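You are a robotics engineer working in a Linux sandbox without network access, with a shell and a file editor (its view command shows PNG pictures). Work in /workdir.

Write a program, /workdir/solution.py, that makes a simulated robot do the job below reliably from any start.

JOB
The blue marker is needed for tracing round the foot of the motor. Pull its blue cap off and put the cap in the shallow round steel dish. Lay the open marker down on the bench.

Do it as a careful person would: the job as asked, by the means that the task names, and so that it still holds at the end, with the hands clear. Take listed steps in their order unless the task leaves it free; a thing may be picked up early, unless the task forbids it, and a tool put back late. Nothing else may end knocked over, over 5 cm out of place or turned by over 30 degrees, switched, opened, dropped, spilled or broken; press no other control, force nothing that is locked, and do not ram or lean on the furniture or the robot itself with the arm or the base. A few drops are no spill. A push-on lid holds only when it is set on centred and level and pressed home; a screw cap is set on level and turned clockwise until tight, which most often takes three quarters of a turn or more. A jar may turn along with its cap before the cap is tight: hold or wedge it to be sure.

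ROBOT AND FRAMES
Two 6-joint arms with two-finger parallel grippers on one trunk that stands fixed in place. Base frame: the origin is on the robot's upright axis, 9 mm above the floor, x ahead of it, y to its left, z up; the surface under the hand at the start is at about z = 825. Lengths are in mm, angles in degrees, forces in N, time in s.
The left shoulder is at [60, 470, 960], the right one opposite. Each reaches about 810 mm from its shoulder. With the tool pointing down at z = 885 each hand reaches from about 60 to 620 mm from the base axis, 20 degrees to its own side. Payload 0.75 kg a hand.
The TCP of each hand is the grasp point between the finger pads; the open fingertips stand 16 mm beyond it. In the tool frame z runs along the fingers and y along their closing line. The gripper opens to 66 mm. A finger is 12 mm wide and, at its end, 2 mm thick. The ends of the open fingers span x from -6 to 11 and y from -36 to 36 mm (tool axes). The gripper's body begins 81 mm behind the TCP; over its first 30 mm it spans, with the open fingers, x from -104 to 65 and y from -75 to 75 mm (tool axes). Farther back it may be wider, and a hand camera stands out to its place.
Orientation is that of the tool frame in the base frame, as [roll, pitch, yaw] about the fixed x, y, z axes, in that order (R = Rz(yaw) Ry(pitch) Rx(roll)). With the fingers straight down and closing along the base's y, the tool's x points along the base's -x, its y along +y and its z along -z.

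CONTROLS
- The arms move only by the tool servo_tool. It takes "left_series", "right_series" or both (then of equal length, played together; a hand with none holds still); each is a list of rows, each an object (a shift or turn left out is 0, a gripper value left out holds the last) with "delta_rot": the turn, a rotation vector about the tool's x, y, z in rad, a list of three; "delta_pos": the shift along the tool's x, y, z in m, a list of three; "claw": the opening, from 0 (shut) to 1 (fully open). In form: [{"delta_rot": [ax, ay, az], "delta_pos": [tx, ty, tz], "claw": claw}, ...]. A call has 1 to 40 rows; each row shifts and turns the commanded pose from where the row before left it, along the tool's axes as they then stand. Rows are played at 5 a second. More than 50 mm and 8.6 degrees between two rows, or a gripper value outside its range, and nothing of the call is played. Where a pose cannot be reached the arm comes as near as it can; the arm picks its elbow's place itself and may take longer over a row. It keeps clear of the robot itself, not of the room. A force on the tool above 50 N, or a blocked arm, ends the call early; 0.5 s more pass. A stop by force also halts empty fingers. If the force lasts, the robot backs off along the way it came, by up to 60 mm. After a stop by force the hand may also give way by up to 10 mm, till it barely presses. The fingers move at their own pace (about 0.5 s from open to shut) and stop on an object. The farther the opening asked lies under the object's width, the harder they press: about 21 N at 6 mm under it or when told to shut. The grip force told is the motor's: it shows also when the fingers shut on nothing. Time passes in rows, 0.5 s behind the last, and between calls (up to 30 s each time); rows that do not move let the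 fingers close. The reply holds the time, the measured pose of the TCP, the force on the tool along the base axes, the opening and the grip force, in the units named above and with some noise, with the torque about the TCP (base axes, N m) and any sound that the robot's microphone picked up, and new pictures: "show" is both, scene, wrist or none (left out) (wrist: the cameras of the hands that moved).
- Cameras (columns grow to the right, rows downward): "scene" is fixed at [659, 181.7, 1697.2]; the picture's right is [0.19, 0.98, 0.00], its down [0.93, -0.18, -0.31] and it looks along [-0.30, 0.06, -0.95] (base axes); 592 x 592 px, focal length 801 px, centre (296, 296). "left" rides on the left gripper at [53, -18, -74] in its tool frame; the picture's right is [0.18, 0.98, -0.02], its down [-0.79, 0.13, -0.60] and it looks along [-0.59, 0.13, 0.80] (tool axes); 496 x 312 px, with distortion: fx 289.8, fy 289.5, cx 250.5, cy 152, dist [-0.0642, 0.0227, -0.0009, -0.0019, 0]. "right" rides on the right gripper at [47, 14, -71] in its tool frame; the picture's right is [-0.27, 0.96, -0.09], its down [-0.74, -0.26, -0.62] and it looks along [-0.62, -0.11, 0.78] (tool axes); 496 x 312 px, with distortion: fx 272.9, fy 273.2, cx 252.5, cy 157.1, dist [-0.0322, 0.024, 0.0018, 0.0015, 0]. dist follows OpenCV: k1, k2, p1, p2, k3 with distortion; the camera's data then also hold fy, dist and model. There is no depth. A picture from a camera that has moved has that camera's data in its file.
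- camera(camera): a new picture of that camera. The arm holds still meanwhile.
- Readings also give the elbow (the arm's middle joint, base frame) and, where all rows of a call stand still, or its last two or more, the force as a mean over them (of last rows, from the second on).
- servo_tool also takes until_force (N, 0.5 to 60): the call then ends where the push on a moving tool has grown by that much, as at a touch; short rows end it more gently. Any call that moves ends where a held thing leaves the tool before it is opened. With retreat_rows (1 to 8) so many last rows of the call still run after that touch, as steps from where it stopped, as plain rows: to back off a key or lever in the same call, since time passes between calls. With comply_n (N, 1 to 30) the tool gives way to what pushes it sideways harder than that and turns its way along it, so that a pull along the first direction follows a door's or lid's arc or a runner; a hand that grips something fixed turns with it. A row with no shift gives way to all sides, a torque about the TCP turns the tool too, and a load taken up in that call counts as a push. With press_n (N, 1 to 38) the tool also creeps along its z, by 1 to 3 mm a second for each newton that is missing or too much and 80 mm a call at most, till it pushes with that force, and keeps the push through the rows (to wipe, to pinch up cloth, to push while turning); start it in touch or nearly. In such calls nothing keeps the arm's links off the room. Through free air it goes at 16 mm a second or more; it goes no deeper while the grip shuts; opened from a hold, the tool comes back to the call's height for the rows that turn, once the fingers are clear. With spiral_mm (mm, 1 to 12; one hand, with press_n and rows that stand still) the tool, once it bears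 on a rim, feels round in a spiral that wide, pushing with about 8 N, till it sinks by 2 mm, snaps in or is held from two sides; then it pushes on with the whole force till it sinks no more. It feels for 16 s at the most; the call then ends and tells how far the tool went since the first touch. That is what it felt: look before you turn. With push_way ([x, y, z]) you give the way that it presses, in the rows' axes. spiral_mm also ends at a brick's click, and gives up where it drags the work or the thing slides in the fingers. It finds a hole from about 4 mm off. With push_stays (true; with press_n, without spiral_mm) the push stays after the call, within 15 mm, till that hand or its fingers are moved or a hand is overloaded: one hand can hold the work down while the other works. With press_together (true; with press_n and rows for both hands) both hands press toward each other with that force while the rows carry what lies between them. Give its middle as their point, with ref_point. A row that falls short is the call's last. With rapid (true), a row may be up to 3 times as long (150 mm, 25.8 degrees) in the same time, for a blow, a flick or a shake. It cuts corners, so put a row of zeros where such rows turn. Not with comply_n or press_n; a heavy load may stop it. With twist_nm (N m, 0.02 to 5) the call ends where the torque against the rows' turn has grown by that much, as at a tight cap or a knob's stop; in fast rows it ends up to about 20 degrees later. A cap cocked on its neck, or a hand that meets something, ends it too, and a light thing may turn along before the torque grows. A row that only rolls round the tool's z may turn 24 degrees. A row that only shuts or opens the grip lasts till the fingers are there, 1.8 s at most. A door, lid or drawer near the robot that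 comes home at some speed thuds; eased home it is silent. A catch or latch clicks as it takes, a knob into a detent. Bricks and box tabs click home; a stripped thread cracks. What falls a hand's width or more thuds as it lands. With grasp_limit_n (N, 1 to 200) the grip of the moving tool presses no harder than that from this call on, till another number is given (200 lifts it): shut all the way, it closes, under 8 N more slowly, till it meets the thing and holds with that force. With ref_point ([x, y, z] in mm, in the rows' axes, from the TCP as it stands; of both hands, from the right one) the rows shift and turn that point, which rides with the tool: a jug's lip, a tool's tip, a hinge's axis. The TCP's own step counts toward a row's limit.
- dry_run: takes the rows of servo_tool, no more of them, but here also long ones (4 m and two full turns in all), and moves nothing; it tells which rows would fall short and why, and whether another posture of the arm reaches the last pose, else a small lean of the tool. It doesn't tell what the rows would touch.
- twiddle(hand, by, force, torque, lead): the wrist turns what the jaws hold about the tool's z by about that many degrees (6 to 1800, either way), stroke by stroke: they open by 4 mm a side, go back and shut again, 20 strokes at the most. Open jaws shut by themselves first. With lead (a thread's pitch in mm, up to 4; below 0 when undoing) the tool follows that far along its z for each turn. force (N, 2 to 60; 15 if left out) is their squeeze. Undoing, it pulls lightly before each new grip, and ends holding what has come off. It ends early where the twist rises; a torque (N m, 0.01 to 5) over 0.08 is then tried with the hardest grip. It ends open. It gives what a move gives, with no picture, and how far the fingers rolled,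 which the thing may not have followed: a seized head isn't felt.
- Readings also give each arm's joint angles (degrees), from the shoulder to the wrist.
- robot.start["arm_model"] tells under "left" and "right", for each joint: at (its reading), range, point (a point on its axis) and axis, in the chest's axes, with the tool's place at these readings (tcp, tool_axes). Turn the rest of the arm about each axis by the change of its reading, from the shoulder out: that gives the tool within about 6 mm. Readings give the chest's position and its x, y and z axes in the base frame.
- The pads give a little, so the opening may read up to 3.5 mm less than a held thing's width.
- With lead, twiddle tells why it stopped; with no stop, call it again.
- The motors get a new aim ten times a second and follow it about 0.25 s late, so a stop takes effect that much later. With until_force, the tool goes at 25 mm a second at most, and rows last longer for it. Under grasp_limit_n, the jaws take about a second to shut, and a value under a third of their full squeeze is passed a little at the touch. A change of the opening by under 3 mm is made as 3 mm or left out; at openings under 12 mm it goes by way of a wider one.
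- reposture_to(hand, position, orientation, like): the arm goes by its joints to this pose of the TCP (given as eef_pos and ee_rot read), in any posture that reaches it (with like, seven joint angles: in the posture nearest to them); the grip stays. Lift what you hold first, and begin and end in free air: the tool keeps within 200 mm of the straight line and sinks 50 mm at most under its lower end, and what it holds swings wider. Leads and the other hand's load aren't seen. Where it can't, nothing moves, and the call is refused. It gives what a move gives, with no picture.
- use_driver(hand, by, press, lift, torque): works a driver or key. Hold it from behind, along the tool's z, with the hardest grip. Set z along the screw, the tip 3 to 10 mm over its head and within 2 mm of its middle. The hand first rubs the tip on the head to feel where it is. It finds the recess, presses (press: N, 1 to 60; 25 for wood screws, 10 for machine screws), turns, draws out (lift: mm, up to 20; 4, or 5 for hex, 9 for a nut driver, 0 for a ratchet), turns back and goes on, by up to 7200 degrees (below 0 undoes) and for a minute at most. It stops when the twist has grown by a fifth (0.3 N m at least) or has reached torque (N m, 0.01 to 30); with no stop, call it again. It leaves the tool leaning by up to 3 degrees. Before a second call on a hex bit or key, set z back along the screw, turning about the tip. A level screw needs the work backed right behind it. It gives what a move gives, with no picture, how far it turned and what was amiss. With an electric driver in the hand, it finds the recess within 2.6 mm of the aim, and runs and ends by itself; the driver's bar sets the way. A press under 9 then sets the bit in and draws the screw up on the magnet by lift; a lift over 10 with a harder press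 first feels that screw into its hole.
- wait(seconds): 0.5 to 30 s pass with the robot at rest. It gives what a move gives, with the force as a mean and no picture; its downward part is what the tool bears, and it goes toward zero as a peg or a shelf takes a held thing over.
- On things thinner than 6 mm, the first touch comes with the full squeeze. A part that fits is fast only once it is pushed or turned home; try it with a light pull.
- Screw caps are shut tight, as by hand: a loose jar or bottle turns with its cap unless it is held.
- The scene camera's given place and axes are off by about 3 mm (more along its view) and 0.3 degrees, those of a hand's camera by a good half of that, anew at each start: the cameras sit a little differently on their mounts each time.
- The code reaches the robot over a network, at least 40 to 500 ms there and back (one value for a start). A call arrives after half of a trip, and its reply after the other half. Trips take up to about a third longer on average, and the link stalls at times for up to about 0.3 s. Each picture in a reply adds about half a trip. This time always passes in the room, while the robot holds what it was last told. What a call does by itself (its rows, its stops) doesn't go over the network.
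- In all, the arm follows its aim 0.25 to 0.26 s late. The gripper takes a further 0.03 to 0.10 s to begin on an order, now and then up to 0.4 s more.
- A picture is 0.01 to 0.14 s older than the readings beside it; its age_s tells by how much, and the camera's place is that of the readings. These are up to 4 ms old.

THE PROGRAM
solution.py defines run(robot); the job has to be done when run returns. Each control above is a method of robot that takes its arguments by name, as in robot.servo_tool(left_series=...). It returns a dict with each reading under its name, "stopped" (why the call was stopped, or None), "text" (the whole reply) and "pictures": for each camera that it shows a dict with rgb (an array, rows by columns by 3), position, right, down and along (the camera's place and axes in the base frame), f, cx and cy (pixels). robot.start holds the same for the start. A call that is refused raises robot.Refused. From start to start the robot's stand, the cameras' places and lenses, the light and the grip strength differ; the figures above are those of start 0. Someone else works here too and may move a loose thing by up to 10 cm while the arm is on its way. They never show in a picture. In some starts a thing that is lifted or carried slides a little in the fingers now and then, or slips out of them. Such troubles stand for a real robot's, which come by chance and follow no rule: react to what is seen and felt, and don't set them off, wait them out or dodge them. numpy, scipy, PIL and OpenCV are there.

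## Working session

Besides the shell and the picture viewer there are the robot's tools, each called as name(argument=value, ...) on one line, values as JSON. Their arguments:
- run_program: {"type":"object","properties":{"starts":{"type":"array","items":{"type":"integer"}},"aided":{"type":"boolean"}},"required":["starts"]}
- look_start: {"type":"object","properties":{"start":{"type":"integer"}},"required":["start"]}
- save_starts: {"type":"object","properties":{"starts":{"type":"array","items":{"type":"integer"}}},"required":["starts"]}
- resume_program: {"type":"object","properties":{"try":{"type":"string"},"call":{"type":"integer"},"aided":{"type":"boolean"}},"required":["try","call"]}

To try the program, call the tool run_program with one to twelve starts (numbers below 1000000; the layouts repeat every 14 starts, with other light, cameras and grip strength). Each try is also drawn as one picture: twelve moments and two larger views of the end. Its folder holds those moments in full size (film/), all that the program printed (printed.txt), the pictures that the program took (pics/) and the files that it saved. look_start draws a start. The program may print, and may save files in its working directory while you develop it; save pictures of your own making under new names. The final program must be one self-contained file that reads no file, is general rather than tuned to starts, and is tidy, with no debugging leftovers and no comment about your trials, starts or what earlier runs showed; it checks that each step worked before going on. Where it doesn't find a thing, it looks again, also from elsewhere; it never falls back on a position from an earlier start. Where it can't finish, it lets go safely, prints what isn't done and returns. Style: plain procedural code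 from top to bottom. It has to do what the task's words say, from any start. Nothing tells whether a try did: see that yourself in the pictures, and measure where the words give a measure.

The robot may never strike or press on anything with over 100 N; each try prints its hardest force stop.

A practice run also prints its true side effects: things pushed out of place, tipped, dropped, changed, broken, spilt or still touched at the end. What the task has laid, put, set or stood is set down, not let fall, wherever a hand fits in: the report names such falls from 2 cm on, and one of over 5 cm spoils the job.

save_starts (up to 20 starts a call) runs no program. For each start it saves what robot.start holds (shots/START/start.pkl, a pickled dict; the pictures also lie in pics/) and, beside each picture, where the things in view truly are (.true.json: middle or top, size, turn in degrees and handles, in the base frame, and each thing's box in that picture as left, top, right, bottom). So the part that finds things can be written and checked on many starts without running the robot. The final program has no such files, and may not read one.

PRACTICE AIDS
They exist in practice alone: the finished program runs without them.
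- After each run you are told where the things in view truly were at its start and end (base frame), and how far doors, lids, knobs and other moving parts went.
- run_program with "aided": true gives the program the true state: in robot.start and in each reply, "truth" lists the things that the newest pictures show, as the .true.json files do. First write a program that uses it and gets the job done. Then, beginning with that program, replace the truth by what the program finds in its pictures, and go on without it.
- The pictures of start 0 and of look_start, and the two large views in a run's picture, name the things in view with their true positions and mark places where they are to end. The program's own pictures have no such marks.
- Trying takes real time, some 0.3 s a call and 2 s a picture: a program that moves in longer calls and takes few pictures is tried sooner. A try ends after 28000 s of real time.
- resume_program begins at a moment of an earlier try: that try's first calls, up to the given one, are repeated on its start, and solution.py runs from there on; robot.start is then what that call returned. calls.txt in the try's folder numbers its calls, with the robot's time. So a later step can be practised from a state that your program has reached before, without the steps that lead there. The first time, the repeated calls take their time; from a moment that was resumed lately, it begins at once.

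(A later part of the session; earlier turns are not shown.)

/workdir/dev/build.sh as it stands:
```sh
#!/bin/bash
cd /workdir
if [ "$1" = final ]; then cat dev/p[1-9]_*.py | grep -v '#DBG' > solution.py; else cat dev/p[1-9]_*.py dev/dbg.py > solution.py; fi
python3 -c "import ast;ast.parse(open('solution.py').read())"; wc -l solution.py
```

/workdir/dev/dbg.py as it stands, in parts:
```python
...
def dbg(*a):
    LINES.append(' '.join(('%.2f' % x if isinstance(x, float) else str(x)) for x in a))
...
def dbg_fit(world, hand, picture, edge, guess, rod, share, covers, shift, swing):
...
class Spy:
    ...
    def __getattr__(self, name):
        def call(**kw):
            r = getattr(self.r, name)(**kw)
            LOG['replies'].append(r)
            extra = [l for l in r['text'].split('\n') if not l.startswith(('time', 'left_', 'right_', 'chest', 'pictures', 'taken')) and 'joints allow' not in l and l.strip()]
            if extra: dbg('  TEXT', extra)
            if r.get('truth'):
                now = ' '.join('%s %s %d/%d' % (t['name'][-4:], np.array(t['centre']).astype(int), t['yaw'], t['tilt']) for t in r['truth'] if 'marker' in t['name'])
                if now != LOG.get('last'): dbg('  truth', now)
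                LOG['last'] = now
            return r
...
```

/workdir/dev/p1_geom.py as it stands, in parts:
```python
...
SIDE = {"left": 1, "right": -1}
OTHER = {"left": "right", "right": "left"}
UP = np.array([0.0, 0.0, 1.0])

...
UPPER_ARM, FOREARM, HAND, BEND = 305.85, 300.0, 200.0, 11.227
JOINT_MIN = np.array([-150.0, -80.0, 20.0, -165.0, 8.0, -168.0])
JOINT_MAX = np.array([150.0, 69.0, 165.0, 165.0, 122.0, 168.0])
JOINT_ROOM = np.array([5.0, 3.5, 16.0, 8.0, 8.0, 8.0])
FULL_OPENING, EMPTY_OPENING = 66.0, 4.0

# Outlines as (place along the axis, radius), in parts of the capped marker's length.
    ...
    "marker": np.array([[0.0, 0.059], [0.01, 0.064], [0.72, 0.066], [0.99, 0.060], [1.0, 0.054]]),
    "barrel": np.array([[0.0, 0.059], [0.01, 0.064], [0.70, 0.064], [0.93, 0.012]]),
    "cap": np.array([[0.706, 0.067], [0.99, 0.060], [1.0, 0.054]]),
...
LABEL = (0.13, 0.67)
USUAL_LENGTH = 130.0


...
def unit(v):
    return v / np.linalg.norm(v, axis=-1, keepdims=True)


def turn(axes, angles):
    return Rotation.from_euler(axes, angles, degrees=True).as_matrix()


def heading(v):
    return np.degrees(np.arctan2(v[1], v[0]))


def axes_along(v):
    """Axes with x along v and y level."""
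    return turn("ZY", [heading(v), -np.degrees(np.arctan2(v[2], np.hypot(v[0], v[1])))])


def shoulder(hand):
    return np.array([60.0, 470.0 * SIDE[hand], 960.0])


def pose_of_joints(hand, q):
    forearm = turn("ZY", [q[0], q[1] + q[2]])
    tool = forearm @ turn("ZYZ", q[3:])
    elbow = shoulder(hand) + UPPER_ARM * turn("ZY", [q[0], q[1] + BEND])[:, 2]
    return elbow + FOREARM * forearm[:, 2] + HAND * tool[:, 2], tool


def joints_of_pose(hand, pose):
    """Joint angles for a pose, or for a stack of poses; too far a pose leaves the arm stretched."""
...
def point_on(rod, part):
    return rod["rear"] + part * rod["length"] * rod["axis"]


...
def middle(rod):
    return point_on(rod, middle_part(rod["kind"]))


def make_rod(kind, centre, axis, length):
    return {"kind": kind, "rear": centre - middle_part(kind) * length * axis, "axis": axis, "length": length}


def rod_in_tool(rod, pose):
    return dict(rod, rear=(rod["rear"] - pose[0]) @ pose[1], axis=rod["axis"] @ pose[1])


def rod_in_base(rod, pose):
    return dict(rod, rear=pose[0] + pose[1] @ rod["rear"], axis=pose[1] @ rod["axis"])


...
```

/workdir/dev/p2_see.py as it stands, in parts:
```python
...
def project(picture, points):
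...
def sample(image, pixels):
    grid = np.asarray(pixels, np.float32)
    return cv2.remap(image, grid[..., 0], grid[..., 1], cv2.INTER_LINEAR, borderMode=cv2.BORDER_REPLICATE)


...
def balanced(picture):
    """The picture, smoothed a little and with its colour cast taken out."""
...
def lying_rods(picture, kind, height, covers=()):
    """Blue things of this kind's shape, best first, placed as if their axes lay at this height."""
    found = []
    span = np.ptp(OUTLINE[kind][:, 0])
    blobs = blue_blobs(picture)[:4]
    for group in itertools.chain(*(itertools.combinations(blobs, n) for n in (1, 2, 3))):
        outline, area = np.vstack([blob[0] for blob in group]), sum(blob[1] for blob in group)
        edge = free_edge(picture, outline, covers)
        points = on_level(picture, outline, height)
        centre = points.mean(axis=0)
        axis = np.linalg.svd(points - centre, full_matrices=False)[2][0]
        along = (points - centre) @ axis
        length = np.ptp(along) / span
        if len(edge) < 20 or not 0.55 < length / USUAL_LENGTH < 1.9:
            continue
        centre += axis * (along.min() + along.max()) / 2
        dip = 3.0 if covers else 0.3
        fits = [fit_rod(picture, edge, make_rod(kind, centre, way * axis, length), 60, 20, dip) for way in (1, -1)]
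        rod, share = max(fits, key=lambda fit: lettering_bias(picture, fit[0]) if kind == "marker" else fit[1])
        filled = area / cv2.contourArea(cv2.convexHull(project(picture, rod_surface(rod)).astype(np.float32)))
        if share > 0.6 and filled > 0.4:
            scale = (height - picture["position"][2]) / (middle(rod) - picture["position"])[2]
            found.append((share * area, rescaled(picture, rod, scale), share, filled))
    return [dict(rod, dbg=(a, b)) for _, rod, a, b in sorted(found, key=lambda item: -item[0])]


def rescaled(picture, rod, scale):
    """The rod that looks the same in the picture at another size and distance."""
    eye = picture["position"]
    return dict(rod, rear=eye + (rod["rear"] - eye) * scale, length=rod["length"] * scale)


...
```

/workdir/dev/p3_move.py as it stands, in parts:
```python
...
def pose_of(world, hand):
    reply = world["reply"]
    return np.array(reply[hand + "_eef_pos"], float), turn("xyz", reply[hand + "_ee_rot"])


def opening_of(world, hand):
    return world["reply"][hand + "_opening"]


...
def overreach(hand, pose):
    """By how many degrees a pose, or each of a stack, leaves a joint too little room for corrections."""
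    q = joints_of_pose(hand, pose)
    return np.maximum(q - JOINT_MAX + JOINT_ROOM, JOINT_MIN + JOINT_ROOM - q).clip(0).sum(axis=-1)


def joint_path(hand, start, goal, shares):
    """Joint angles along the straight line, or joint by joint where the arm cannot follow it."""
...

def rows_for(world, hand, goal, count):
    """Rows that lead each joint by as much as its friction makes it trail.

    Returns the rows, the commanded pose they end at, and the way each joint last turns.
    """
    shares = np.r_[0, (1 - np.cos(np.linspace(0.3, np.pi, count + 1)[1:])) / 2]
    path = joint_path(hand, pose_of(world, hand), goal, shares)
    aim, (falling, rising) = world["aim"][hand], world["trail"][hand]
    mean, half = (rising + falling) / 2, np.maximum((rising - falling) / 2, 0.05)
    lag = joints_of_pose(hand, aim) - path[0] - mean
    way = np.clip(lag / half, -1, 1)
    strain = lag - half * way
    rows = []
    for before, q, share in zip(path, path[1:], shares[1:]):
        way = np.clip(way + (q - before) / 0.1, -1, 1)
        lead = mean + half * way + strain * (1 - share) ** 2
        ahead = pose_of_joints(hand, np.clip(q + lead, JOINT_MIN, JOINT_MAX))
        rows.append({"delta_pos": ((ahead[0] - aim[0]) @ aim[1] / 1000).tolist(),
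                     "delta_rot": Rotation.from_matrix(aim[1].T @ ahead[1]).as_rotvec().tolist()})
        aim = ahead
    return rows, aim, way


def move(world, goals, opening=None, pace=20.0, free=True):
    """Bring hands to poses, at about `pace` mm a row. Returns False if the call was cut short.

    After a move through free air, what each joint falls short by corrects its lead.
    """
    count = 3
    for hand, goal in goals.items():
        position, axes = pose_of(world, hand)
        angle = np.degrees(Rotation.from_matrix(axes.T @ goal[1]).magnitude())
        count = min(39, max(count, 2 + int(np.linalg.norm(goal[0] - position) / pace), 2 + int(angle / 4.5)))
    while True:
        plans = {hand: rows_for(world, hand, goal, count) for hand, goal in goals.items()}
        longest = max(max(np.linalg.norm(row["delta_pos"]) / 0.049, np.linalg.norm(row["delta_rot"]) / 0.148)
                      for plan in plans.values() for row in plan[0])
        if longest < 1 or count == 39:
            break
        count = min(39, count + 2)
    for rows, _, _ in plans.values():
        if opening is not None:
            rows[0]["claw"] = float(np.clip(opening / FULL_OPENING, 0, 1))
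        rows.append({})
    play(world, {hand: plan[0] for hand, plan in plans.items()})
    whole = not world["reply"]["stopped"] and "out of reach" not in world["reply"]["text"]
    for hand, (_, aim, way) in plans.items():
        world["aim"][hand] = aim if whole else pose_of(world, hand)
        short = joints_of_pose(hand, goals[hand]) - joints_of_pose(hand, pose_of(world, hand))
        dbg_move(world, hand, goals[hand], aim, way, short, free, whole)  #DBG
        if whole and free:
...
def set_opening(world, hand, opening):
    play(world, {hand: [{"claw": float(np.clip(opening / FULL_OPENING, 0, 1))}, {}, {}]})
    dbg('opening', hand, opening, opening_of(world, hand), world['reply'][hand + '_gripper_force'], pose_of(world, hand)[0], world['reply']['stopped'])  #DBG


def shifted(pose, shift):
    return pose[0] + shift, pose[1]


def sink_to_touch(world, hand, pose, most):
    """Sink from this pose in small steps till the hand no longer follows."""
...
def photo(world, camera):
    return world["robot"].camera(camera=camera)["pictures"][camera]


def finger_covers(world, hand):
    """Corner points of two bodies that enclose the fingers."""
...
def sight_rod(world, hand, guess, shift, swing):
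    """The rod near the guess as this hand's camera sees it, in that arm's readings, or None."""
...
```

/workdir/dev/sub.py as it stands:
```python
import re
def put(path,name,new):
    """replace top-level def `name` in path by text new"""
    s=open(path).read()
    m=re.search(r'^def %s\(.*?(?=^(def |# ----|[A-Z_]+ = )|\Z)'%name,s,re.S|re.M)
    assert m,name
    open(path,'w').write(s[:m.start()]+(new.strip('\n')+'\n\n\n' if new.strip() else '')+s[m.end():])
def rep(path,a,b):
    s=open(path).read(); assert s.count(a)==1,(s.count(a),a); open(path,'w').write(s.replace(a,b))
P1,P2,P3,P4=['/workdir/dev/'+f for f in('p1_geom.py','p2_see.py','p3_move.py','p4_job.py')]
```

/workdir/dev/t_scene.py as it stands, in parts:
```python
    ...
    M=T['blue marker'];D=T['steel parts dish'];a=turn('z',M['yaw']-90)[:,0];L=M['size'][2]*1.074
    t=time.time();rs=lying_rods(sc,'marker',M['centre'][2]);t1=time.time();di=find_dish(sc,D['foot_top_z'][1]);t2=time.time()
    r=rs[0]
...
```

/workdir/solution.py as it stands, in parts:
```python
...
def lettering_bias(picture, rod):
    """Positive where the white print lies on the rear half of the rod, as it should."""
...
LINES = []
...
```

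View /workdir/view/a.png

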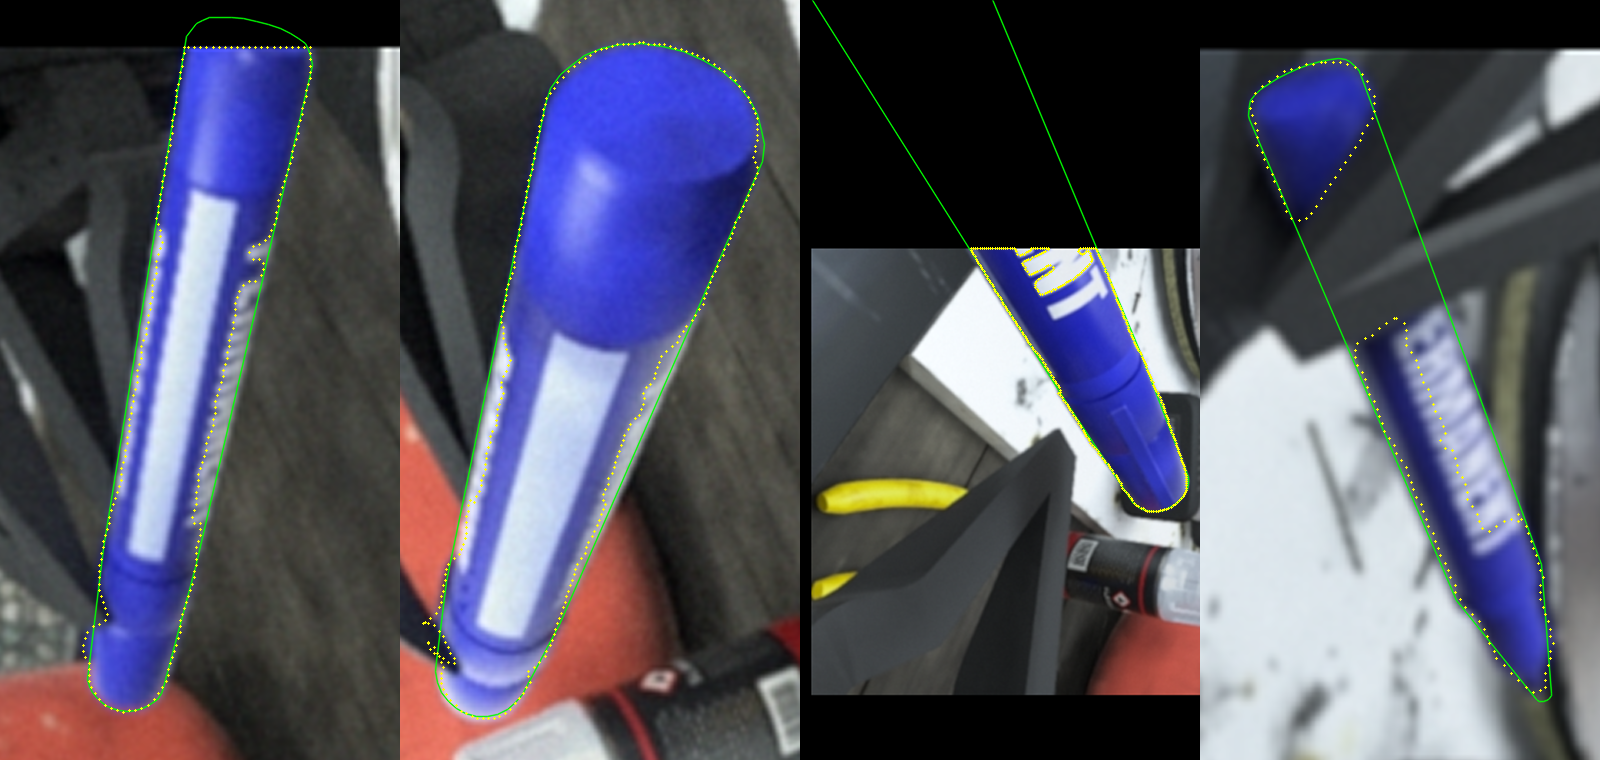

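```bash
cd /workdir/dev && python3 - <<'E'
import pickle
L=pickle.load(open('/workdir/runs/009_start2/log.pkl','rb'))
print({k:v for k,v in L['replies'][41].items() if not k.startswith(('left','right','chest','text','truth'))})
from sub import *
put(P3,'rows_for','''
def friction_band(world, hand, q):
    """Middle and half width of what each joint trails its command by; the shoulder's grows with the reach."""
    falling, rising = world["trail"][hand].copy()
    falling[1] -= 0.005 * np.sin(np.radians([q[1] + BEND, q[1] + q[2]])) @ [UPPER_ARM, FOREARM]
    return (rising + falling) / 2, np.maximum((rising - falling) / 2, 0.05)


def rows_for(world, hand, goal, count):
    """Rows that lead each joint by as much as its friction makes it trail.

    Returns the rows, the commanded pose they end at, and the way each joint last turns.
    """
    shares = np.r_[0, (1 - np.cos(np.linspace(0.3, np.pi, count + 1)[1:])) / 2]
    path = joint_path(hand, pose_of(world, hand), goal, shares)
    aim = world["aim"][hand]
    mean, half = friction_band(world, hand, path[0])
    lag = joints_of_pose(hand, aim) - path[0] - mean
    way = np.clip(lag / half, -1, 1)
    strain = lag - half * way
    rows = []
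    for before, q, share in zip(path, path[1:], shares[1:]):
        mean, half = friction_band(world, hand, q)
        way = np.clip(way + (q - before) / 0.1, -1, 1)
        lead = mean + half * way + strain * (1 - share) ** 2
        ahead = pose_of_joints(hand, np.clip(q + lead, JOINT_MIN, JOINT_MAX))
        rows.append({"delta_pos": ((ahead[0] - aim[0]) @ aim[1] / 1000).tolist(),
                     "delta_rot": Rotation.from_matrix(aim[1].T @ ahead[1]).as_rotvec().tolist()})
        aim = ahead
    return rows, aim, way
''')
rep(P3,'''    for rows, _, _ in plans.values():
        if opening is not None:
''','''    for hand, (rows, _, _) in plans.items():
        if opening is not None and not world["held"][hand]:
''')
rep(P3,'''    After a move through free air, what each joint falls short by corrects its lead.
''','''    Empty hands take the given opening. After a move through free air, what each joint
    falls short by corrects its lead.
''')
rep(P1,'[0.70, 0.064], [0.93, 0.012]]','[0.68, 0.064], [0.92, 0.014]]')
rep(P2,'''            found.append((share * area, rescaled(picture, rod, scale), share, filled))
    return [dict(rod, dbg=(a, b)) for _, rod, a, b in sorted(found, key=lambda item: -item[0])]
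''','''            found.append((share * area, rescaled(picture, rod, scale)))
            found[-1][1]["dbg"] = np.round([share, filled], 2).tolist()  #DBG
    return [rod for _, rod in sorted(found, key=lambda item: -item[0])]
''')
put(P2,'find_dish','''
def length_from_two_views(far, far_rod, near, near_rod):
    """The length at which two cameras' sightings of a rod meet, and by how much they still miss."""
    a, b = middle(far_rod) - far["position"], middle(near_rod) - near["position"]
    slope, gap = a / far_rod["length"] - b / near_rod["length"], near["position"] - far["position"]
    weighted = slope + 2.5 * (slope @ unit(b)) * unit(b)
    length = weighted @ gap / (weighted @ slope)
    return length, np.linalg.norm(slope * length - gap)


def find_dish(picture, height):
    """The dish as (middle of the rim, radius), taking the rim to be at this height, or None."""
    step, corner = 2.0, np.array([150.0, -800.0])
    grid = np.stack(np.meshgrid(np.arange(400), np.arange(800)), axis=-1) * step + corner
    pixels = project(picture, np.dstack([grid, np.full(grid.shape[:2], height)])).reshape(grid.shape)
    plan = sample(balanced(picture), pixels).min(axis=2).clip(0, 255).astype(np.uint8)
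    circles = cv2.HoughCircles(cv2.GaussianBlur(plan, (0, 0), 1.0), cv2.HOUGH_GRADIENT, 1, 6,
                               param1=80, param2=14, minRadius=25, maxRadius=52)
    if circles is None:
        return None
    plan = plan.astype(np.float32)
    angles = np.linspace(0, 2 * np.pi, 60, endpoint=False)
    spokes = np.c_[np.cos(angles), np.sin(angles)]
    radii = np.arange(22.0, 56.0, 0.5)
    best, dish = 0.08, None
    for circle, nudge in itertools.product(circles[0][:12], itertools.product(range(-5, 6), repeat=2)):
        centre = circle[:2] + nudge
        rings = sample(plan, centre + radii[:, None, None] * spokes)
        contrast = np.clip((rings[:-5] - rings[5:]) / (rings[:-5] + rings[5:] + 20), -0.3, 0.3).mean(axis=1)
        inner = np.median(sample(plan, centre + np.arange(4, 22, 3)[:, None, None] * spokes))
        around = np.median(rings[5:], axis=1)
        score = contrast * np.clip((inner - around) / (inner + around + 20) / 0.35, 0, 1)
        k = score.argmax()
        if score[k] > best:
            best, dish = score[k], (np.r_[centre * step + corner, height], (radii[k] + 1.25) * step)
    dbg('  dish', dish and dish[0], dish and float(dish[1]), float(best))  #DBG
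    return dish
''')
open(P4,'w').write('''# ---------------------------------------------------------------- gripping

def grip_axes(hand, forward, lean, roll, skew=0.0):
    """Tool axes for a grip across a rod: leaning along it, rolled and skewed to the hand's own side."""
    angles = np.broadcast_arrays(-skew * SIDE[hand], -roll * SIDE[hand], 180.0 - lean)
    return axes_along(forward) @ turn("ZXY", np.array(angles).T)


def grip_pose(point, axes, grip):
    return point - axes @ grip, axes


def outward(hand, place):
    return unit((place - shoulder(hand)) * [1, 1, 0])


def lean_of(held):
    return np.degrees(np.arctan(-held["axis"][2] / held["axis"][0]))


def away_from(axis, pose):
    """The way from a rod's axis straight out toward the hand that grips it."""
    return unit(axis * (pose[1][:, 2] @ axis) - pose[1][:, 2])


def holder_of(world, kind):
    return next((hand for hand, rod in world["held"].items() if rod and rod["kind"] == kind), None)


def clearance(world, hand, poses, floor):
    """For a stack of poses: how near the hand's body and camera come to the dish's rim or the bench."""
    balls = np.vstack([HAND_BALLS, np.r_[world["camera"][hand], 14]])
    centres = poses[0][:, None] + balls[:, :3] @ poses[1].swapaxes(1, 2)
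    rim, radius = world["dish"]
    beside = np.linalg.norm((centres - rim)[..., :2], axis=2) - radius
    above = np.maximum(centres[..., 2] - rim[2], 0)
    return np.min(np.minimum(np.hypot(beside, above), centres[..., 2] - floor) - balls[:, 3], axis=1)


def plan_grip(world, hand, rod, parts, skews):
    """The best pose for the fingertips round a lying rod: within reach, clear of the dish, little turned."""
    lean, roll, skew, part = np.array(list(itertools.product(range(8, 47, 2), range(-15, 16, 3), skews, parts))).T
    poses = grip_pose(point_on(rod, part[:, None]), grip_axes(hand, rod["axis"], lean, roll, skew), TIP_GRIP)
    room, over = clearance(world, hand, poses, middle(rod)[2] + 5), overreach(hand, poses)
    wanted = 12 if rod["kind"] == "cap" else 33
    cost = (((lean - wanted) / 4) ** 2 + (roll / 8) ** 2 + (np.sin(np.radians(skew)) / 0.14) ** 2
            + ((part - parts[0]) / 0.03) ** 2 + (2 * over) ** 2 + ((25 - room).clip(0) / 4) ** 2)
    k = cost.argmin()
    dbg('plan', hand, 'lean %d roll %d skew %d part %.2f cost %d room %d over %.1f' % (lean[k], roll[k], skew[k], part[k], cost[k], room[k], over[k]))  #DBG
    return (poses[0][k], poses[1][k]), part[k], skew[k]


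def close_on(world, hand, rod, grip):
    """Shut the fingers on a rod and note how it lies in them."""
    set_opening(world, hand, 0)
    if not EMPTY_OPENING < opening_of(world, hand) < 0.18 * rod["length"]:
        set_opening(world, hand, 36)
        return False
    rod = rod_in_tool(rod, pose_of(world, hand))
    part = (grip - rod["rear"]) @ rod["axis"] / rod["length"]
    axis = unit(rod["axis"] * [1, 0, 1])
    world["held"][hand] = dict(rod, axis=axis, rear=grip - part * rod["length"] * axis, part=part)
    dbg('held', hand, float(part), 'off', point_on(rod, part) - grip, 'lean', float(lean_of(world["held"][hand])))  #DBG
    return True


def rise(world, hand):
    """Take a hand that is low over the bench up to where it can travel."""
    for height, back, pace in ((65, 6, 10), (125, 40, 20)):
        pose = pose_of(world, hand)
        climb = world["level"] + height - pose[0][2]
        if climb > 25:
            move(world, {hand: shifted(pose, climb * UP - back * outward(hand, pose[0]))}, pace=pace)


def stand_back(world, hands):
    """Take hands out of the way: empty ones to their shoulders, loaded ones aside over the bench."""
    goals = {}
    for hand in hands:
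        rise(world, hand)
        if world["held"][hand]:
            goal = world["meeting"] + [-40, 230 * SIDE[hand], 0], grip_axes(hand, FORWARD, 15, 40)
        else:
            goal = np.array([270, 400 * SIDE[hand], world["level"] + 210]), turn("ZY", [-20 * SIDE[hand], 165])
        if np.linalg.norm((goal[0] - pose_of(world, hand)[0])[:2]) > 25:
            goals[hand] = goal
    if goals:
        move(world, goals, opening=FULL_OPENING, pace=28)


# ---------------------------------------------------------------- finding things

def nearest_hand(hands, place):
    return min(hands, key=lambda hand: np.linalg.norm(place - shoulder(hand)))


def look_at(world, hand, place, height, behind=0.8):
    """A picture of a place from a hand's camera, taken from as near to it as the arm gets."""
    way = outward(hand, place)
    position = place - behind * height * way
    position[2] = world["level"] + height
    reach = np.linalg.norm((position - shoulder(hand))[:2])
    poses = [(position + (other - reach) * way, turn("ZY", [heading(way), 165])) for other in range(200, 660, 10)]
    pose = min(poses, key=lambda pose: np.linalg.norm(pose[0] - position) + 50 * overreach(hand, pose))
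    move(world, {hand: pose}, opening=FULL_OPENING, pace=28)
    return photo(world, hand)


def search_places(world):
    """Places from which the hands' cameras cover the bench within reach."""
    return [np.array([x, y, world["level"]]) for x, y in
            ((620, 0), (640, 250), (660, 480), (420, 250), (420, 0), (420, -250), (660, -480), (640, -250))]


def loose_rods(world, picture, kind, covers=()):
    """What a picture shows of this kind, leaving out what a hand holds and what has the wrong size."""
    rods = lying_rods(picture, kind, world["level"], covers)
    for hand, held in world["held"].items():
        if held:
            toward = middle(rod_in_base(held, pose_of(world, hand))) - picture["position"]
            rods = [rod for rod in rods if np.linalg.norm(np.cross(unit(middle(rod) - picture["position"]), toward)) > 75]
    dbg('  loose', kind, [(middle(r).round().tolist(), round(r["length"]), r["dbg"]) for r in rods])  #DBG
    if world["length"]:
        rods = [rod for rod in rods if 0.78 < rod["length"] / world["length"] < 1.45]
    return rods


def search(world, kind):
    """Find a thing that lies about. Returns the free hand next to it and the rod in its readings, or None."""
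    stand_back(world, SIDE)
    scene = photo(world, "scene")
    free = [hand for hand in SIDE if not world["held"][hand]]
    sightings = loose_rods(world, scene, kind)[:2]
    for place, sighting in itertools.zip_longest([middle(rod) for rod in sightings] + search_places(world), sightings):
        for height in (190, 130):
            hand = nearest_hand(free, place)
            stand_back(world, [OTHER[hand]])
            picture = look_at(world, hand, place, height)
            rods = loose_rods(world, picture, kind, finger_covers(world, hand))
            if not rods:
                break
            length = world["length"] or USUAL_LENGTH
            if sighting and not world["length"]:
                length, miss = length_from_two_views(scene, sighting, picture, rods[0])
                dbg('two views', float(length), float(miss))  #DBG
                if miss > 35:
                    return None
            rod = rescaled(picture, rods[0], length / rods[0]["length"])
            place = middle(rod)
            if not world["length"]:
                world["level"] = place[2]
            dbg_fit(world, hand, picture, [], rod, rod, 1, [], 0, 0)  #DBG
        else:
            world["length"] = length
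            world["dish"] = find_dish(scene, world["level"] + RIM_HEIGHT) or world["dish"]
            return hand, rod
    return None


def sight_dish(world, hand, place):
    """Look for the dish near a place with a hand's camera, else with the scene camera."""
    height = world["level"] + RIM_HEIGHT
    dish = find_dish(look_at(world, hand, place, 190, behind=0.35), height)
    dbg('  scene says', find_dish(photo(world, "scene"), height))  #DBG
    dish = dish or find_dish(photo(world, "scene"), height)
    world["dish"] = dish or world["dish"]
    return bool(dish)


def search_dish(world):
    for place in search_places(world):
        hand = nearest_hand(SIDE, place)
        stand_back(world, [OTHER[hand]])
        if sight_dish(world, hand, place):
            return


# ---------------------------------------------------------------- handling things

def pick_up(world, hand, rod):
    """Take a lying rod with the fingertips and lift it."""
    parts = [CAP_PART] if rod["kind"] == "cap" else [MIDDLE_PART, MIDDLE_PART + 0.04, REAR_PART]
    skews = np.arange(-12, 13, 4)
    pose, part, skew = plan_grip(world, hand, rod, parts, np.r_[skews, skews + 180])
    skews = skews + 180 * (skew > 90)
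    move(world, {hand: shifted(pose, 100 * UP - 35 * outward(hand, pose[0]))})
    for height, opening, shift in ((48, FULL_OPENING, (6, 10, 8)), (22, 34, 4)):
        move(world, {hand: shifted(pose, height * UP)}, opening=opening, pace=12)
        rod = sight_rod(world, hand, rod, shift, 3)
        if not rod:
            return False
        pose = plan_grip(world, hand, rod, [part], skews)[0]
    if not sink_to_touch(world, hand, shifted(pose, 8 * UP), 30):
        return False
    if not close_on(world, hand, sight_rod(world, hand, rod, 3, 2) or rod, TIP_GRIP):
        return False
    if not world["spot"]:
        world["spot"] = hand, rod_in_base(world["held"][hand], pose_of(world, hand))
        world["meeting"] = np.array([min(world["dish"][0][0] + 35, 500), 0, world["level"] + 140])
    rise(world, hand)
    return bool(world["held"][hand])


def set_down(world, hand, rod):
    """Lay what a hand holds where this rod is, by touch, and leave it."""
    held = world["held"][hand]
    pose = plan_grip(world, hand, rod, [held["part"]], [0 if held["axis"][0] < 0 else 180])[0]
    for height, back in ((world["level"] + 120 - pose[0][2], 35), (50, 0)):
        move(world, {hand: shifted(pose, height * UP - back * outward(hand, pose[0]))})
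        if not world["held"][hand]:
            return False
    if rod["kind"] == "cap": photo(world, hand); photo(world, "scene")  #DBG
    if not sink_to_touch(world, hand, shifted(pose, 20 * UP), 50) or not world["held"][hand]:
        return False
    world["held"][hand] = None
    set_opening(world, hand, 0.14 * held["length"] + 10)
    rise(world, hand)
    return True


def let_go(world, hand):
    """Leave a rod to the other hand."""
    pose, held = pose_of(world, hand), world["held"][hand]
    if held and world["held"][OTHER[hand]]:
        world["held"][hand] = None
        set_opening(world, hand, 44)
        move(world, {hand: shifted(pose, 70 * away_from(pose[1] @ held["axis"], pose))})


def take_over(world, hand, part=None, lean=12):
    """Grip the rod that the other hand holds out; with no part given, where its barrel is free."""
    holder = OTHER[hand]
    held = world["held"][holder]
    if not held:
        return False
    part = part or (REAR_PART if held["part"] > 0.33 else MIDDLE_PART)
    ahead = turn("z", SIDE[hand] * (lean_of(held) - lean) / 2)[:, 0]
    offer = grip_pose(world["meeting"], grip_axes(holder, ahead, lean_of(held), MEET_ROLL),
                      point_on(held, (part + held["part"]) / 2))
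    rod = rod_in_base(held, offer)
    way = np.sign(rod["axis"] @ ahead)
    view = grip_pose(middle(rod), grip_axes(hand, ahead, lean, MEET_ROLL), np.array([-60.0, 0, 95]))
    if not move(world, {hand: view, holder: offer}, opening=FULL_OPENING):
        return False
    dbg([joints_of_pose(h, pose_of(world, h)) for h in SIDE])  #DBG
    rod = sight_rod(world, hand, rod, 20, 8)
    for back in (30, 0, 0, None):
        if not rod or not world["held"][holder]:
            return False
        pose = grip_pose(point_on(rod, part), grip_axes(hand, way * rod["axis"], lean, MEET_ROLL), PAD_GRIP)
        miss = np.linalg.norm(pose[0] - pose_of(world, hand)[0])
        if miss < 4 or back is None:
            dbg([joints_of_pose(h, pose_of(world, h)) for h in SIDE])  #DBG
            return miss < 9 and close_on(world, hand, rod, PAD_GRIP)
        move(world, {hand: shifted(pose, back * away_from(rod["axis"], pose))}, opening=50, pace=12)
        rod = sight_rod(world, hand, rod, 4, 3)


def pull_apart(world, hand):
    """Draw the cap in this hand off the barrel in the other. Returns whether the two parted."""
    holder, held = OTHER[hand], world["held"]
    starts = {each: pose_of(world, each) for each in SIDE}
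    axis = unit(sum(starts[each][1] @ held[each]["axis"] for each in SIDE))
    parted = False
    for stroke in (35, 50):
        move(world, {hand: shifted(starts[hand], stroke * axis), holder: shifted(starts[holder], -stroke * axis)},
             pace=3, free=False)
        gained = (pose_of(world, hand)[0] - starts[hand][0] - pose_of(world, holder)[0] + starts[holder][0]) @ axis
        clear = gained > 50 and all(held.values())
        parted = parted or clear or "pop" in world["reply"]["text"]
        if clear or not all(held.values()):
            break
    for each, kind in ((hand, "cap"), (holder, "barrel")):
        if parted and held[each]:
            held[each]["kind"] = kind
    return parted


# ---------------------------------------------------------------- the job
# Each step starts from whatever the hands hold by then, so it can be tried again.

def uncap(world):
    held = world["held"]
    if not any(held.values()):
        found = search(world, "marker")
        if found and not world["dish"]:
            search_dish(world)
            return False
        if not found or not pick_up(world, *found):
            return False
    hand = nearest_hand(SIDE, world["dish"][0])
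    holder = OTHER[hand]
    if not held[holder] and not take_over(world, holder):
        return False
    if held[hand] and held[hand]["part"] < CAP_PART - 0.08:
        let_go(world, hand)
    if not held[hand] and not take_over(world, hand, CAP_PART):
        return False
    if all(held.values()) and pull_apart(world, hand):
        return True
    if all(held.values()):
        let_go(world, holder if held[holder]["part"] > 0.33 else hand)
    return False


def lies_in(dish, rod):
    return np.linalg.norm((middle(rod) - dish[0])[:2]) < dish[1] - 10


def stow_cap(world):
    if not holder_of(world, "cap"):
        found = search(world, "cap")
        if found and lies_in(world["dish"], found[1]):
            return True
        if not found or not pick_up(world, *found):
            return False
    hand = holder_of(world, "cap")
    rise(world, hand)
    stand_back(world, [OTHER[hand]])
    if not sight_dish(world, hand, world["dish"][0]) or not world["held"][hand]:
        return False
    place = world["dish"][0] - 22 * UP
    axis = -np.sign(world["held"][hand]["axis"][0]) * outward(hand, place)
    cap = make_rod("cap", place, axis, world["length"])
    if not set_down(world, hand, cap):
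        return False
    sight_dish(world, hand, place)
    cap = sight_rod(world, hand, cap, (20, 20, 8), 30)
    return bool(cap) and lies_in(world["dish"], cap)


def lay_marker(world):
    if not holder_of(world, "barrel"):
        found = search(world, "barrel")
        if not found or not pick_up(world, *found):
            return False
    hand, spot = world["spot"]
    if not world["held"][hand] and not take_over(world, hand, lean=24):
        return False
    let_go(world, OTHER[hand])
    rise(world, hand)
    stand_back(world, [OTHER[hand]])
    held = world["held"][hand]
    if not held:
        return False
    way = -np.sign(held["axis"][0] * (spot["axis"] @ outward(hand, middle(spot))))
    barrel = dict(make_rod("marker", middle(spot), unit(way * spot["axis"] * [1, 1, 0]), spot["length"]), kind="barrel")
    if not set_down(world, hand, barrel):
        return False
    picture = look_at(world, hand, middle(barrel), 130)
    return bool(loose_rods(world, picture, "barrel", finger_covers(world, hand)))


def put_away(world):
    """Lay whatever the hands still hold on the bench below them, and take the hands clear."""
    if holder_of(world, "marker"):
        let_go(world, "left")
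    stand_back(world, SIDE)
    for hand, held in world["held"].items():
        if held:
            rod = rod_in_base(held, pose_of(world, hand))
            place = np.r_[middle(rod)[:2], world["level"] + 25]
            set_down(world, hand, make_rod(rod["kind"], place, unit(rod["axis"] * [1, 1, 0]), rod["length"]))
    stand_back(world, SIDE)


def new_world(robot):
    """All that the program knows: of the arms, of what they hold, and of the things on the bench."""
    world = {"robot": robot, "reply": robot.start, "aim": {}, "trail": {}, "camera": {}, "held": dict.fromkeys(SIDE),
             "length": None, "dish": None, "spot": None, "meeting": None}
    for hand in SIDE:
        position, axes = pose_of(world, hand)
        q = joints_of_pose(hand, (position, axes))
        sag = np.clip(q[1] + q[2] + q[4] - 180, 0, 1.3)
        world["aim"][hand] = pose_of_joints(hand, q - sag * np.array([0, 0.5, 0.5, 0, 0, 0]))
        world["trail"][hand] = FIRST_TRAIL.copy()
        picture = robot.start["pictures"][hand]
        world["camera"][hand] = (picture["position"] - 11 * picture["along"] - position) @ axes
    world["level"] = min(pose_of(world, hand)[0][2] for hand in SIDE) - 190
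    return world


def run(robot):
    world = new_world(robot)
    steps = [(uncap, "pulling the cap off"), (stow_cap, "putting the cap in the dish"),
             (lay_marker, "laying the open marker down")]
    for _ in range(ATTEMPTS):
        dbg('STEP', steps[0][1])  #DBG
        try:
            if steps[0][0](world):
                steps.pop(0)
        except robot.Refused as refusal:
            print("A move was refused:", refusal)
        if not steps:
            break
    try:
        put_away(world)
    except robot.Refused as refusal:
        print("The hands could not be taken clear:", refusal)
    print("Not done: " + "; ".join(name for _, name in steps) if steps else "Done.")
''')
rep(P1,'''FULL_OPENING, EMPTY_OPENING = 66.0, 4.0
''','''# What the joints are first taken to trail their commands by, turning down and turning up.
FIRST_TRAIL = np.array([[-0.2, 0.0, -1.1, -0.4, -0.3, -0.3], [0.2, 0.3, 0.1, 0.4, 0.3, 0.3]])

# The hand: where a rod's axis lies in a grip off the bench and in one in the air, and
# balls (x, y, z, radius) round the parts that stand out, all in the tool's axes.
FULL_OPENING, EMPTY_OPENING = 66.0, 4.0
TIP_GRIP, PAD_GRIP = np.array([3.5, 0.0, 9.0]), np.array([2.5, 0.0, 5.0])
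HAND_BALLS = np.array([[x, y, -83, 18] for x in (-12, 12) for y in (-62, -30, 0, 30, 62)]
                      + [[x, y, -50, 13] for x in (-18, 22) for y in (-28, 28)] + [[-85, 0, -115, 32]], float)
MEET_ROLL = 66.0
''')
rep(P1,'''USUAL_LENGTH = 130.0
''','''REAR_PART, MIDDLE_PART, CAP_PART = 0.12, 0.53, 0.87
USUAL_LENGTH = 130.0
RIM_HEIGHT = 52.0
ATTEMPTS = 14
''')
rep(P1,'UP = np.array([0.0, 0.0, 1.0])','FORWARD, UP = np.array([1.0, 0.0, 0.0]), np.array([0.0, 0.0, 1.0])')
s=open('dbg.py').read()
s=s.replace("if 'marker' in t['name'])","if 'marker' in t['name'] or 'dish' in t['name'])")
open('dbg.py','w').write(s)
E
cd .. && bash dev/build.sh && cat dev/t_scene.py
```

```text
{'stopped': None, 'time': 69.4, 'heard': 'pop', 'pictures': {}}
913 solution.py
exec(open('/workdir/dev/p1_geom.py').read()+open('/workdir/dev/p2_see.py').read())
import pickle,json,time,sys,glob
np.set_printoptions(precision=1,suppress=True,linewidth=200)
for s in map(int,sys.argv[1:]):
    d=pickle.load(open(f'/workdir/shots/{s}/start.pkl','rb'));sc=d['pictures']['scene']
    T={t['name']:t for t in json.load(open(f'/workdir/shots/{s}/pics/000_scene.true.json'))['things']}
    M=T['blue marker'];D=T['steel parts dish'];a=turn('z',M['yaw']-90)[:,0];L=M['size'][2]*1.074
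    t=time.time();rs=lying_rods(sc,'marker',M['centre'][2]);t1=time.time();di=find_dish(sc,D['foot_top_z'][1]);t2=time.time()
    r=rs[0]
    print(s,len(rs),middle(r)-M['centre']-a*.035*L,'%.1f L%.3f bias%.2f'%(heading(r['axis'])-heading(a),r['length']/L,lettering_bias(sc,r)),'%.2f %.2f'%r.get('dbg',(0,0)),'| dish',(di[0]-D['centre'])[:2],'%.1f %.2f'%(di[1]-D['size'][0]/2,di[-1]),'t %.2f %.2f'%(t1-t,t2-t1))
```

```bash
cd /workdir/dev && python3 - <<'E'
from sub import *
rep(P4,'''"pop" in world["reply"]["text"]''','''"pop" in str(world["reply"].get("heard"))''')
E
cat > t_scene.py <<'E'
import sys;sys.path.insert(0,'/workdir')
from solution import *
import pickle,json,time
for s in map(int,sys.argv[1:]):
    d=pickle.load(open(f'/workdir/shots/{s}/start.pkl','rb'));sc=d['pictures']['scene']
    T={t['name']:t for t in json.load(open(f'/workdir/shots/{s}/pics/000_scene.true.json'))['things']}
    M=T['blue marker'];D=T['steel parts dish'];a=turn('z',M['yaw']-90)[:,0];L=M['size'][2]*1.074
    t=time.time();rs=lying_rods(sc,'marker',M['centre'][2]);t1=time.time();di=find_dish(sc,D['foot_top_z'][1]);t2=time.time()
    r=rs[0]
    print(s,len(rs),(middle(r)-M['centre']-a*.035*L)[:2].round(),'%.0f L%.3f b%.2f'%(heading(r['axis'])-heading(a),r['length']/L,lettering_bias(sc,r)),r['dbg'],'|',(di[0]-D['centre'])[:2].round(),'%.0f'%(di[1]-D['size'][0]/2),LINES[-1][-4:])
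E
cd .. && bash dev/build.sh && python3 dev/t_scene.py $(ls shots | sort -n) | sed 's/  */ /g;s/\. / /g'
```

```text
913 solution.py
0 1 [5 0.] -1 L1.005 b0.18 [1.0, 0.73] | [6 2.] 0 0.26
1 1 [-1 -5.] 0 L1.008 b0.25 [1.0, 0.84] | [-2 -4.] 2 0.21
2 2 [3 1.] -1 L0.998 b0.37 [1.0, 0.83] | [2 2.] 0 0.18
3 1 [-0 -0.] 0 L1.003 b0.20 [1.0, 0.88] | [ 1 -2.] 0 0.21
4 1 [-2 1.] -0 L1.005 b0.21 [1.0, 0.72] | [-3 1.] 2 0.21
5 1 [ 1 -0.] -1 L1.012 b0.20 [1.0, 0.74] | [ 0 -1.] 1 0.19
6 1 [-3 -2.] -0 L1.007 b0.22 [1.0, 0.76] | [-4 -4.] 0 0.19
7 1 [3 1.] -0 L1.002 b0.29 [1.0, 0.85] | [3 2.] 0 0.27
8 1 [-1 1.] 1 L1.000 b0.25 [1.0, 0.88] | [0 0.] 1 0.20
9 1 [-5 -6.] -0 L1.010 b0.35 [1.0, 0.97] | [-6 -6.] 2 0.25
10 1 [-4 2.] -0 L1.003 b0.28 [1.0, 0.81] | [-2 1.] 1 0.18
11 1 [-2 -7.] 0 L1.010 b0.22 [1.0, 0.83] | [-2 -5.] 1 0.16
12 1 [ 3 -7.] 0 L1.010 b0.21 [1.0, 0.78] | [ 4 -6.] 0 0.24
13 1 [1 1.] 0 L1.003 b0.26 [1.0, 0.77] | [1 1.] 0 0.25
14 1 [-0 3.] -1 L1.006 b0.23 [1.0, 0.81] | [0 4.] 0 0.17
15 1 [2 1.] -0 L1.001 b0.27 [1.0, 0.8] | [2 2.] 0 0.19
16 1 [-3 -2.] -0 L0.996 b0.35 [1.0, 0.79] | [-4 -2.] 0 0.20
17 1 [ 4 -2.] 0 L1.004 b0.21 [1.0, 0.87] | [ 5 -2.] 0 0.23
18 1 [-3 2.] -0 L1.002 b0.29 [1.0, 0.84] | [-1 -9.] -12 0.22
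19 1 [-6 0.] -0 L1.014 b0.20 [1.0, 0.78] | [-8 -1.] 1 0.26
20 1 [-5 -2.] -0 L1.010 b0.26 [1.0, 0.76] | [-6 -2.] 2 0.28
21 1 [ 4 -4.] 0 L1.010 b0.24 [1.0, 0.84] | [ 3 -4.] 1 0.28
22 1 [-5 0.] 0 L0.996 b0.32 [1.0, 0.83] | [-2 -1.] 0 0.18
23 1 [ 1 -2.] 0 L1.017 b0.40 [1.0, 0.92] | [-2 -2.] 2 0.27
24 1 [-5 -2.] -0 L1.001 b0.29 [1.0, 0.81] | [-4 -1.] 1 0.22
25 1 [-6 7.] -0 L1.006 b0.22 [1.0, 0.8] | [-4 7.] 1 0.25
26 2 [-0 -1.] -0 L1.006 b0.25 [1.0, 0.8] | [ 2 -2.] 0 0.17
27 1 [-4 -2.] -0 L1.004 b0.24 [1.0, 0.77] | [-3 -1.] 1 0.16
31 1 [-2 -3.] 0 L1.009 b0.33 [1.0, 0.87] | [-3 -4.] 2 0.26
32 1 [-1 -2.] -0 L1.009 b0.27 [1.0, 0.98] | [-1 -1.] 2 0.18
37 2 [-2 4.] 0 L1.001 b0.37 [1.0, 0.85] | [0 4.] 1 0.29
45 1 [ 8 10.] 0 L1.010 b0.23 [1.0, 0.88] | [5 8.] 2 0.21
46 1 [-4 5.] 0 L1.000 b0.21 [1.0, 0.8] | [-1 -9.] -10 0.19
51 1 [-7 2.] 0 L1.011 b0.40 [1.0, 0.99] | [-8 2.] 1 0.27
59 1 [-4 8.] -0 L1.001 b0.25 [1.0, 0.78] | [-5 9.] 0 0.25
60 1 [ 1 -1.] -0 L1.000 b0.33 [1.0, 0.87] | [ 3 -1.] 2 0.21
65 1 [2 6.] 0 L1.012 b0.36 [1.0, 1.0] | [2 6.] 1 0.25
79 1 [-2 -7.] -0 L1.003 b0.28 [1.0, 0.87] | [-2 -6.] 1 0.30
93 1 [-5 -7.] -0 L1.009 b0.37 [1.0, 0.91] | [-6 -6.] 1 0.28
107 1 [-3 1.] -0 L1.005 b0.29 [1.0, 0.86] | [-4 0.] 1 0.29
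```

run_program(starts=[2,4,8], aided=true)

```text
start 2: the program ran to its end; ended at 146 s after 81 calls; force stops 0; side effects: none; picture: runs/010_start2/film.png
truly, at the start (base frame, mm): blue marker middle [620.0, -40.0, 790.0], turned 106.0 degrees; steel parts dish middle [433.0, -61.0, 819.0], turned -73.0 degrees; pliers handle middle [600.0, 4.0, 789.0], turned to 0.0 degrees (shut 0.0, open 32.0); yellow pliers middle [601.0, 29.0, 789.0], turned -144.0 degrees; marker cap middle [666.0, -27.0, 790.0], turned 106.0 degrees; measuring jug middle [723.0, -292.0, 854.0], turned 120.0 degrees; thin drill bit middle [573.0, 207.0, 801.0], turned 95.0 degrees; wide-head screw middle [559.0, 240.0, 803.0], turned 148.0 degrees; spray can cap middle [715.0, 51.0, 892.0], turned -145.0 degrees
truly, at the end (base frame, mm): blue marker middle [615.0, -36.0, 790.0], turned 114.0 degrees; thin drill bit middle [573.0, 207.0, 801.0], turned 95.0 degrees; marker cap middle [439.0, -65.0, 820.0], turned 139.0 degrees; steel parts dish middle [433.0, -61.0, 819.0], turned -73.0 degrees
truly, parts that move: pliers handle turns from 0 (shut) to 32 (open) degrees: 0 at the start, 0 to 0 on the way, 0 at the end; spray button slides from 0 (shut) to 3 (open) mm: -0 at the start, -0 to -0 on the way, -0 at the end; drill battery release key turns from 0 (shut) to 12 (open) degrees: -0 at the start, -0 to -0 on the way, -0 at the end; drill trigger slides from 0 (shut) to 8 (open) mm: -0 at the start, -0 to -0 on the way, -0 at the end; drill chuck turns from 0 (shut) to 1440 (open) degrees: 1172.4 at the start, 1172.4 to 1172.4 on the way, 1172.4 at the end; drill torque collar turns from 0 (shut) to 300 (open) degrees: 120 at the start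, 120 to 120 on the way, 120 at the end; motor fan turns from 0 (shut) to 360 (open) degrees: -0 at the start, -0 to -0 on the way, -0 at the end; black turntable top turns from 0 (shut) to 360 (open) degrees: -0 at the start, -0 to -0 on the way, -0 at the end
Done.

start 4: the program ran to its end; ended at 152 s after 84 calls; force stops 0; side effects: none; picture: runs/010_start4/film.png
truly, at the start (base frame, mm): blue marker middle [754.0, 368.0, 900.0], turned 102.0 degrees; steel parts dish middle [528.0, 384.0, 932.0], turned -71.0 degrees; yellow pliers middle [737.0, 446.0, 899.0], turned -148.0 degrees; pliers handle middle [735.0, 418.0, 899.0], turned to 0.0 degrees (shut 0.0, open 32.0)
truly, at the end (base frame, mm): blue marker middle [752.0, 361.0, 900.0], turned 94.0 degrees; marker cap middle [525.0, 387.0, 933.0], turned 77.0 degrees; steel parts dish middle [528.0, 383.0, 932.0], turned -70.0 degrees
truly, parts that move: pliers handle turns from 0 (shut) to 32 (open) degrees: 0 at the start, 0 to 0 on the way, 0 at the end; spray button slides from 0 (shut) to 3 (open) mm: -0 at the start, -0 to -0 on the way, -0 at the end; drill chuck turns from 0 (shut) to 1440 (open) degrees: 1172.4 at the start, 1172.4 to 1172.4 on the way, 1172.4 at the end; vice jaw slides from 0 (shut) to 84 (open) mm: -0 at the start, -0 to -0 on the way, -0 at the end; vice screw bar turns from 0 (shut) to 200 (open) degrees: 0 at the start, 0 to 0 on the way, 0 at the end
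Done.

start 8: the program ran to its end; ended at 106 s after 59 calls; force stops 0; side effects: none; picture: runs/010_start8/film.png
truly, at the start (base frame, mm): blue marker middle [600.0, -6.0, 801.0], turned 98.0 degrees; thin drill bit middle [585.0, 244.0, 811.0], turned 88.0 degrees; wide-head screw middle [576.0, 277.0, 813.0], turned 141.0 degrees; steel parts dish middle [399.0, 21.0, 829.0], turned -93.0 degrees; yellow pliers middle [590.0, 65.0, 800.0], turned -152.0 degrees; slim screw middle [642.0, 285.0, 812.0], turned -166.0 degrees; pliers handle middle [586.0, 40.0, 800.0], turned to 0.0 degrees (shut 0.0, open 32.0); drill battery middle [715.0, 177.0, 845.0], turned -145.0 degrees; grey motor lead middle [700.0, 378.0, 915.0]; spray can cap middle [713.0, 52.0, 902.0], turned 131.0 degrees; spray button middle [713.0, 52.0, 907.0], slid to -0.0 (shut 0.0, open 3.0); blue motor lead middle [722.0, 389.0, 919.0]; marker cap middle [647.0, 1.0, 801.0], turned 98.0 degrees; cutting oil can middle [713.0, 52.0, 846.0], turned 131.0 degrees; measuring jug middle [596.0, -253.0, 858.0], turned 165.0 degrees; electric motor middle [739.0, 456.0, 899.0], turned -157.0 degrees
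truly, at the end (base frame, mm): blue marker middle [602.0, -7.0, 801.0], turned 110.0 degrees; measuring jug middle [596.0, -253.0, 858.0], turned 165.0 degrees; marker cap middle [404.0, 22.0, 830.0], turned -146.0 degrees; steel parts dish middle [394.0, 19.0, 829.0], turned -93.0 degrees
truly, parts that move: pliers handle turns from 0 (shut) to 32 (open) degrees: 0 at the start, 0 to 0 on the way, 0 at the end; spray button slides from 0 (shut) to 3 (open) mm: -0 at the start, -0 to -0 on the way, -0 at the end; drill battery release key turns from 0 (shut) to 12 (open) degrees: -0 at the start, -0 to -0 on the way, -0 at the end; drill trigger slides from 0 (shut) to 7 (open) mm: -0 at the start, -0 to -0 on the way, -0 at the end
Done.
```

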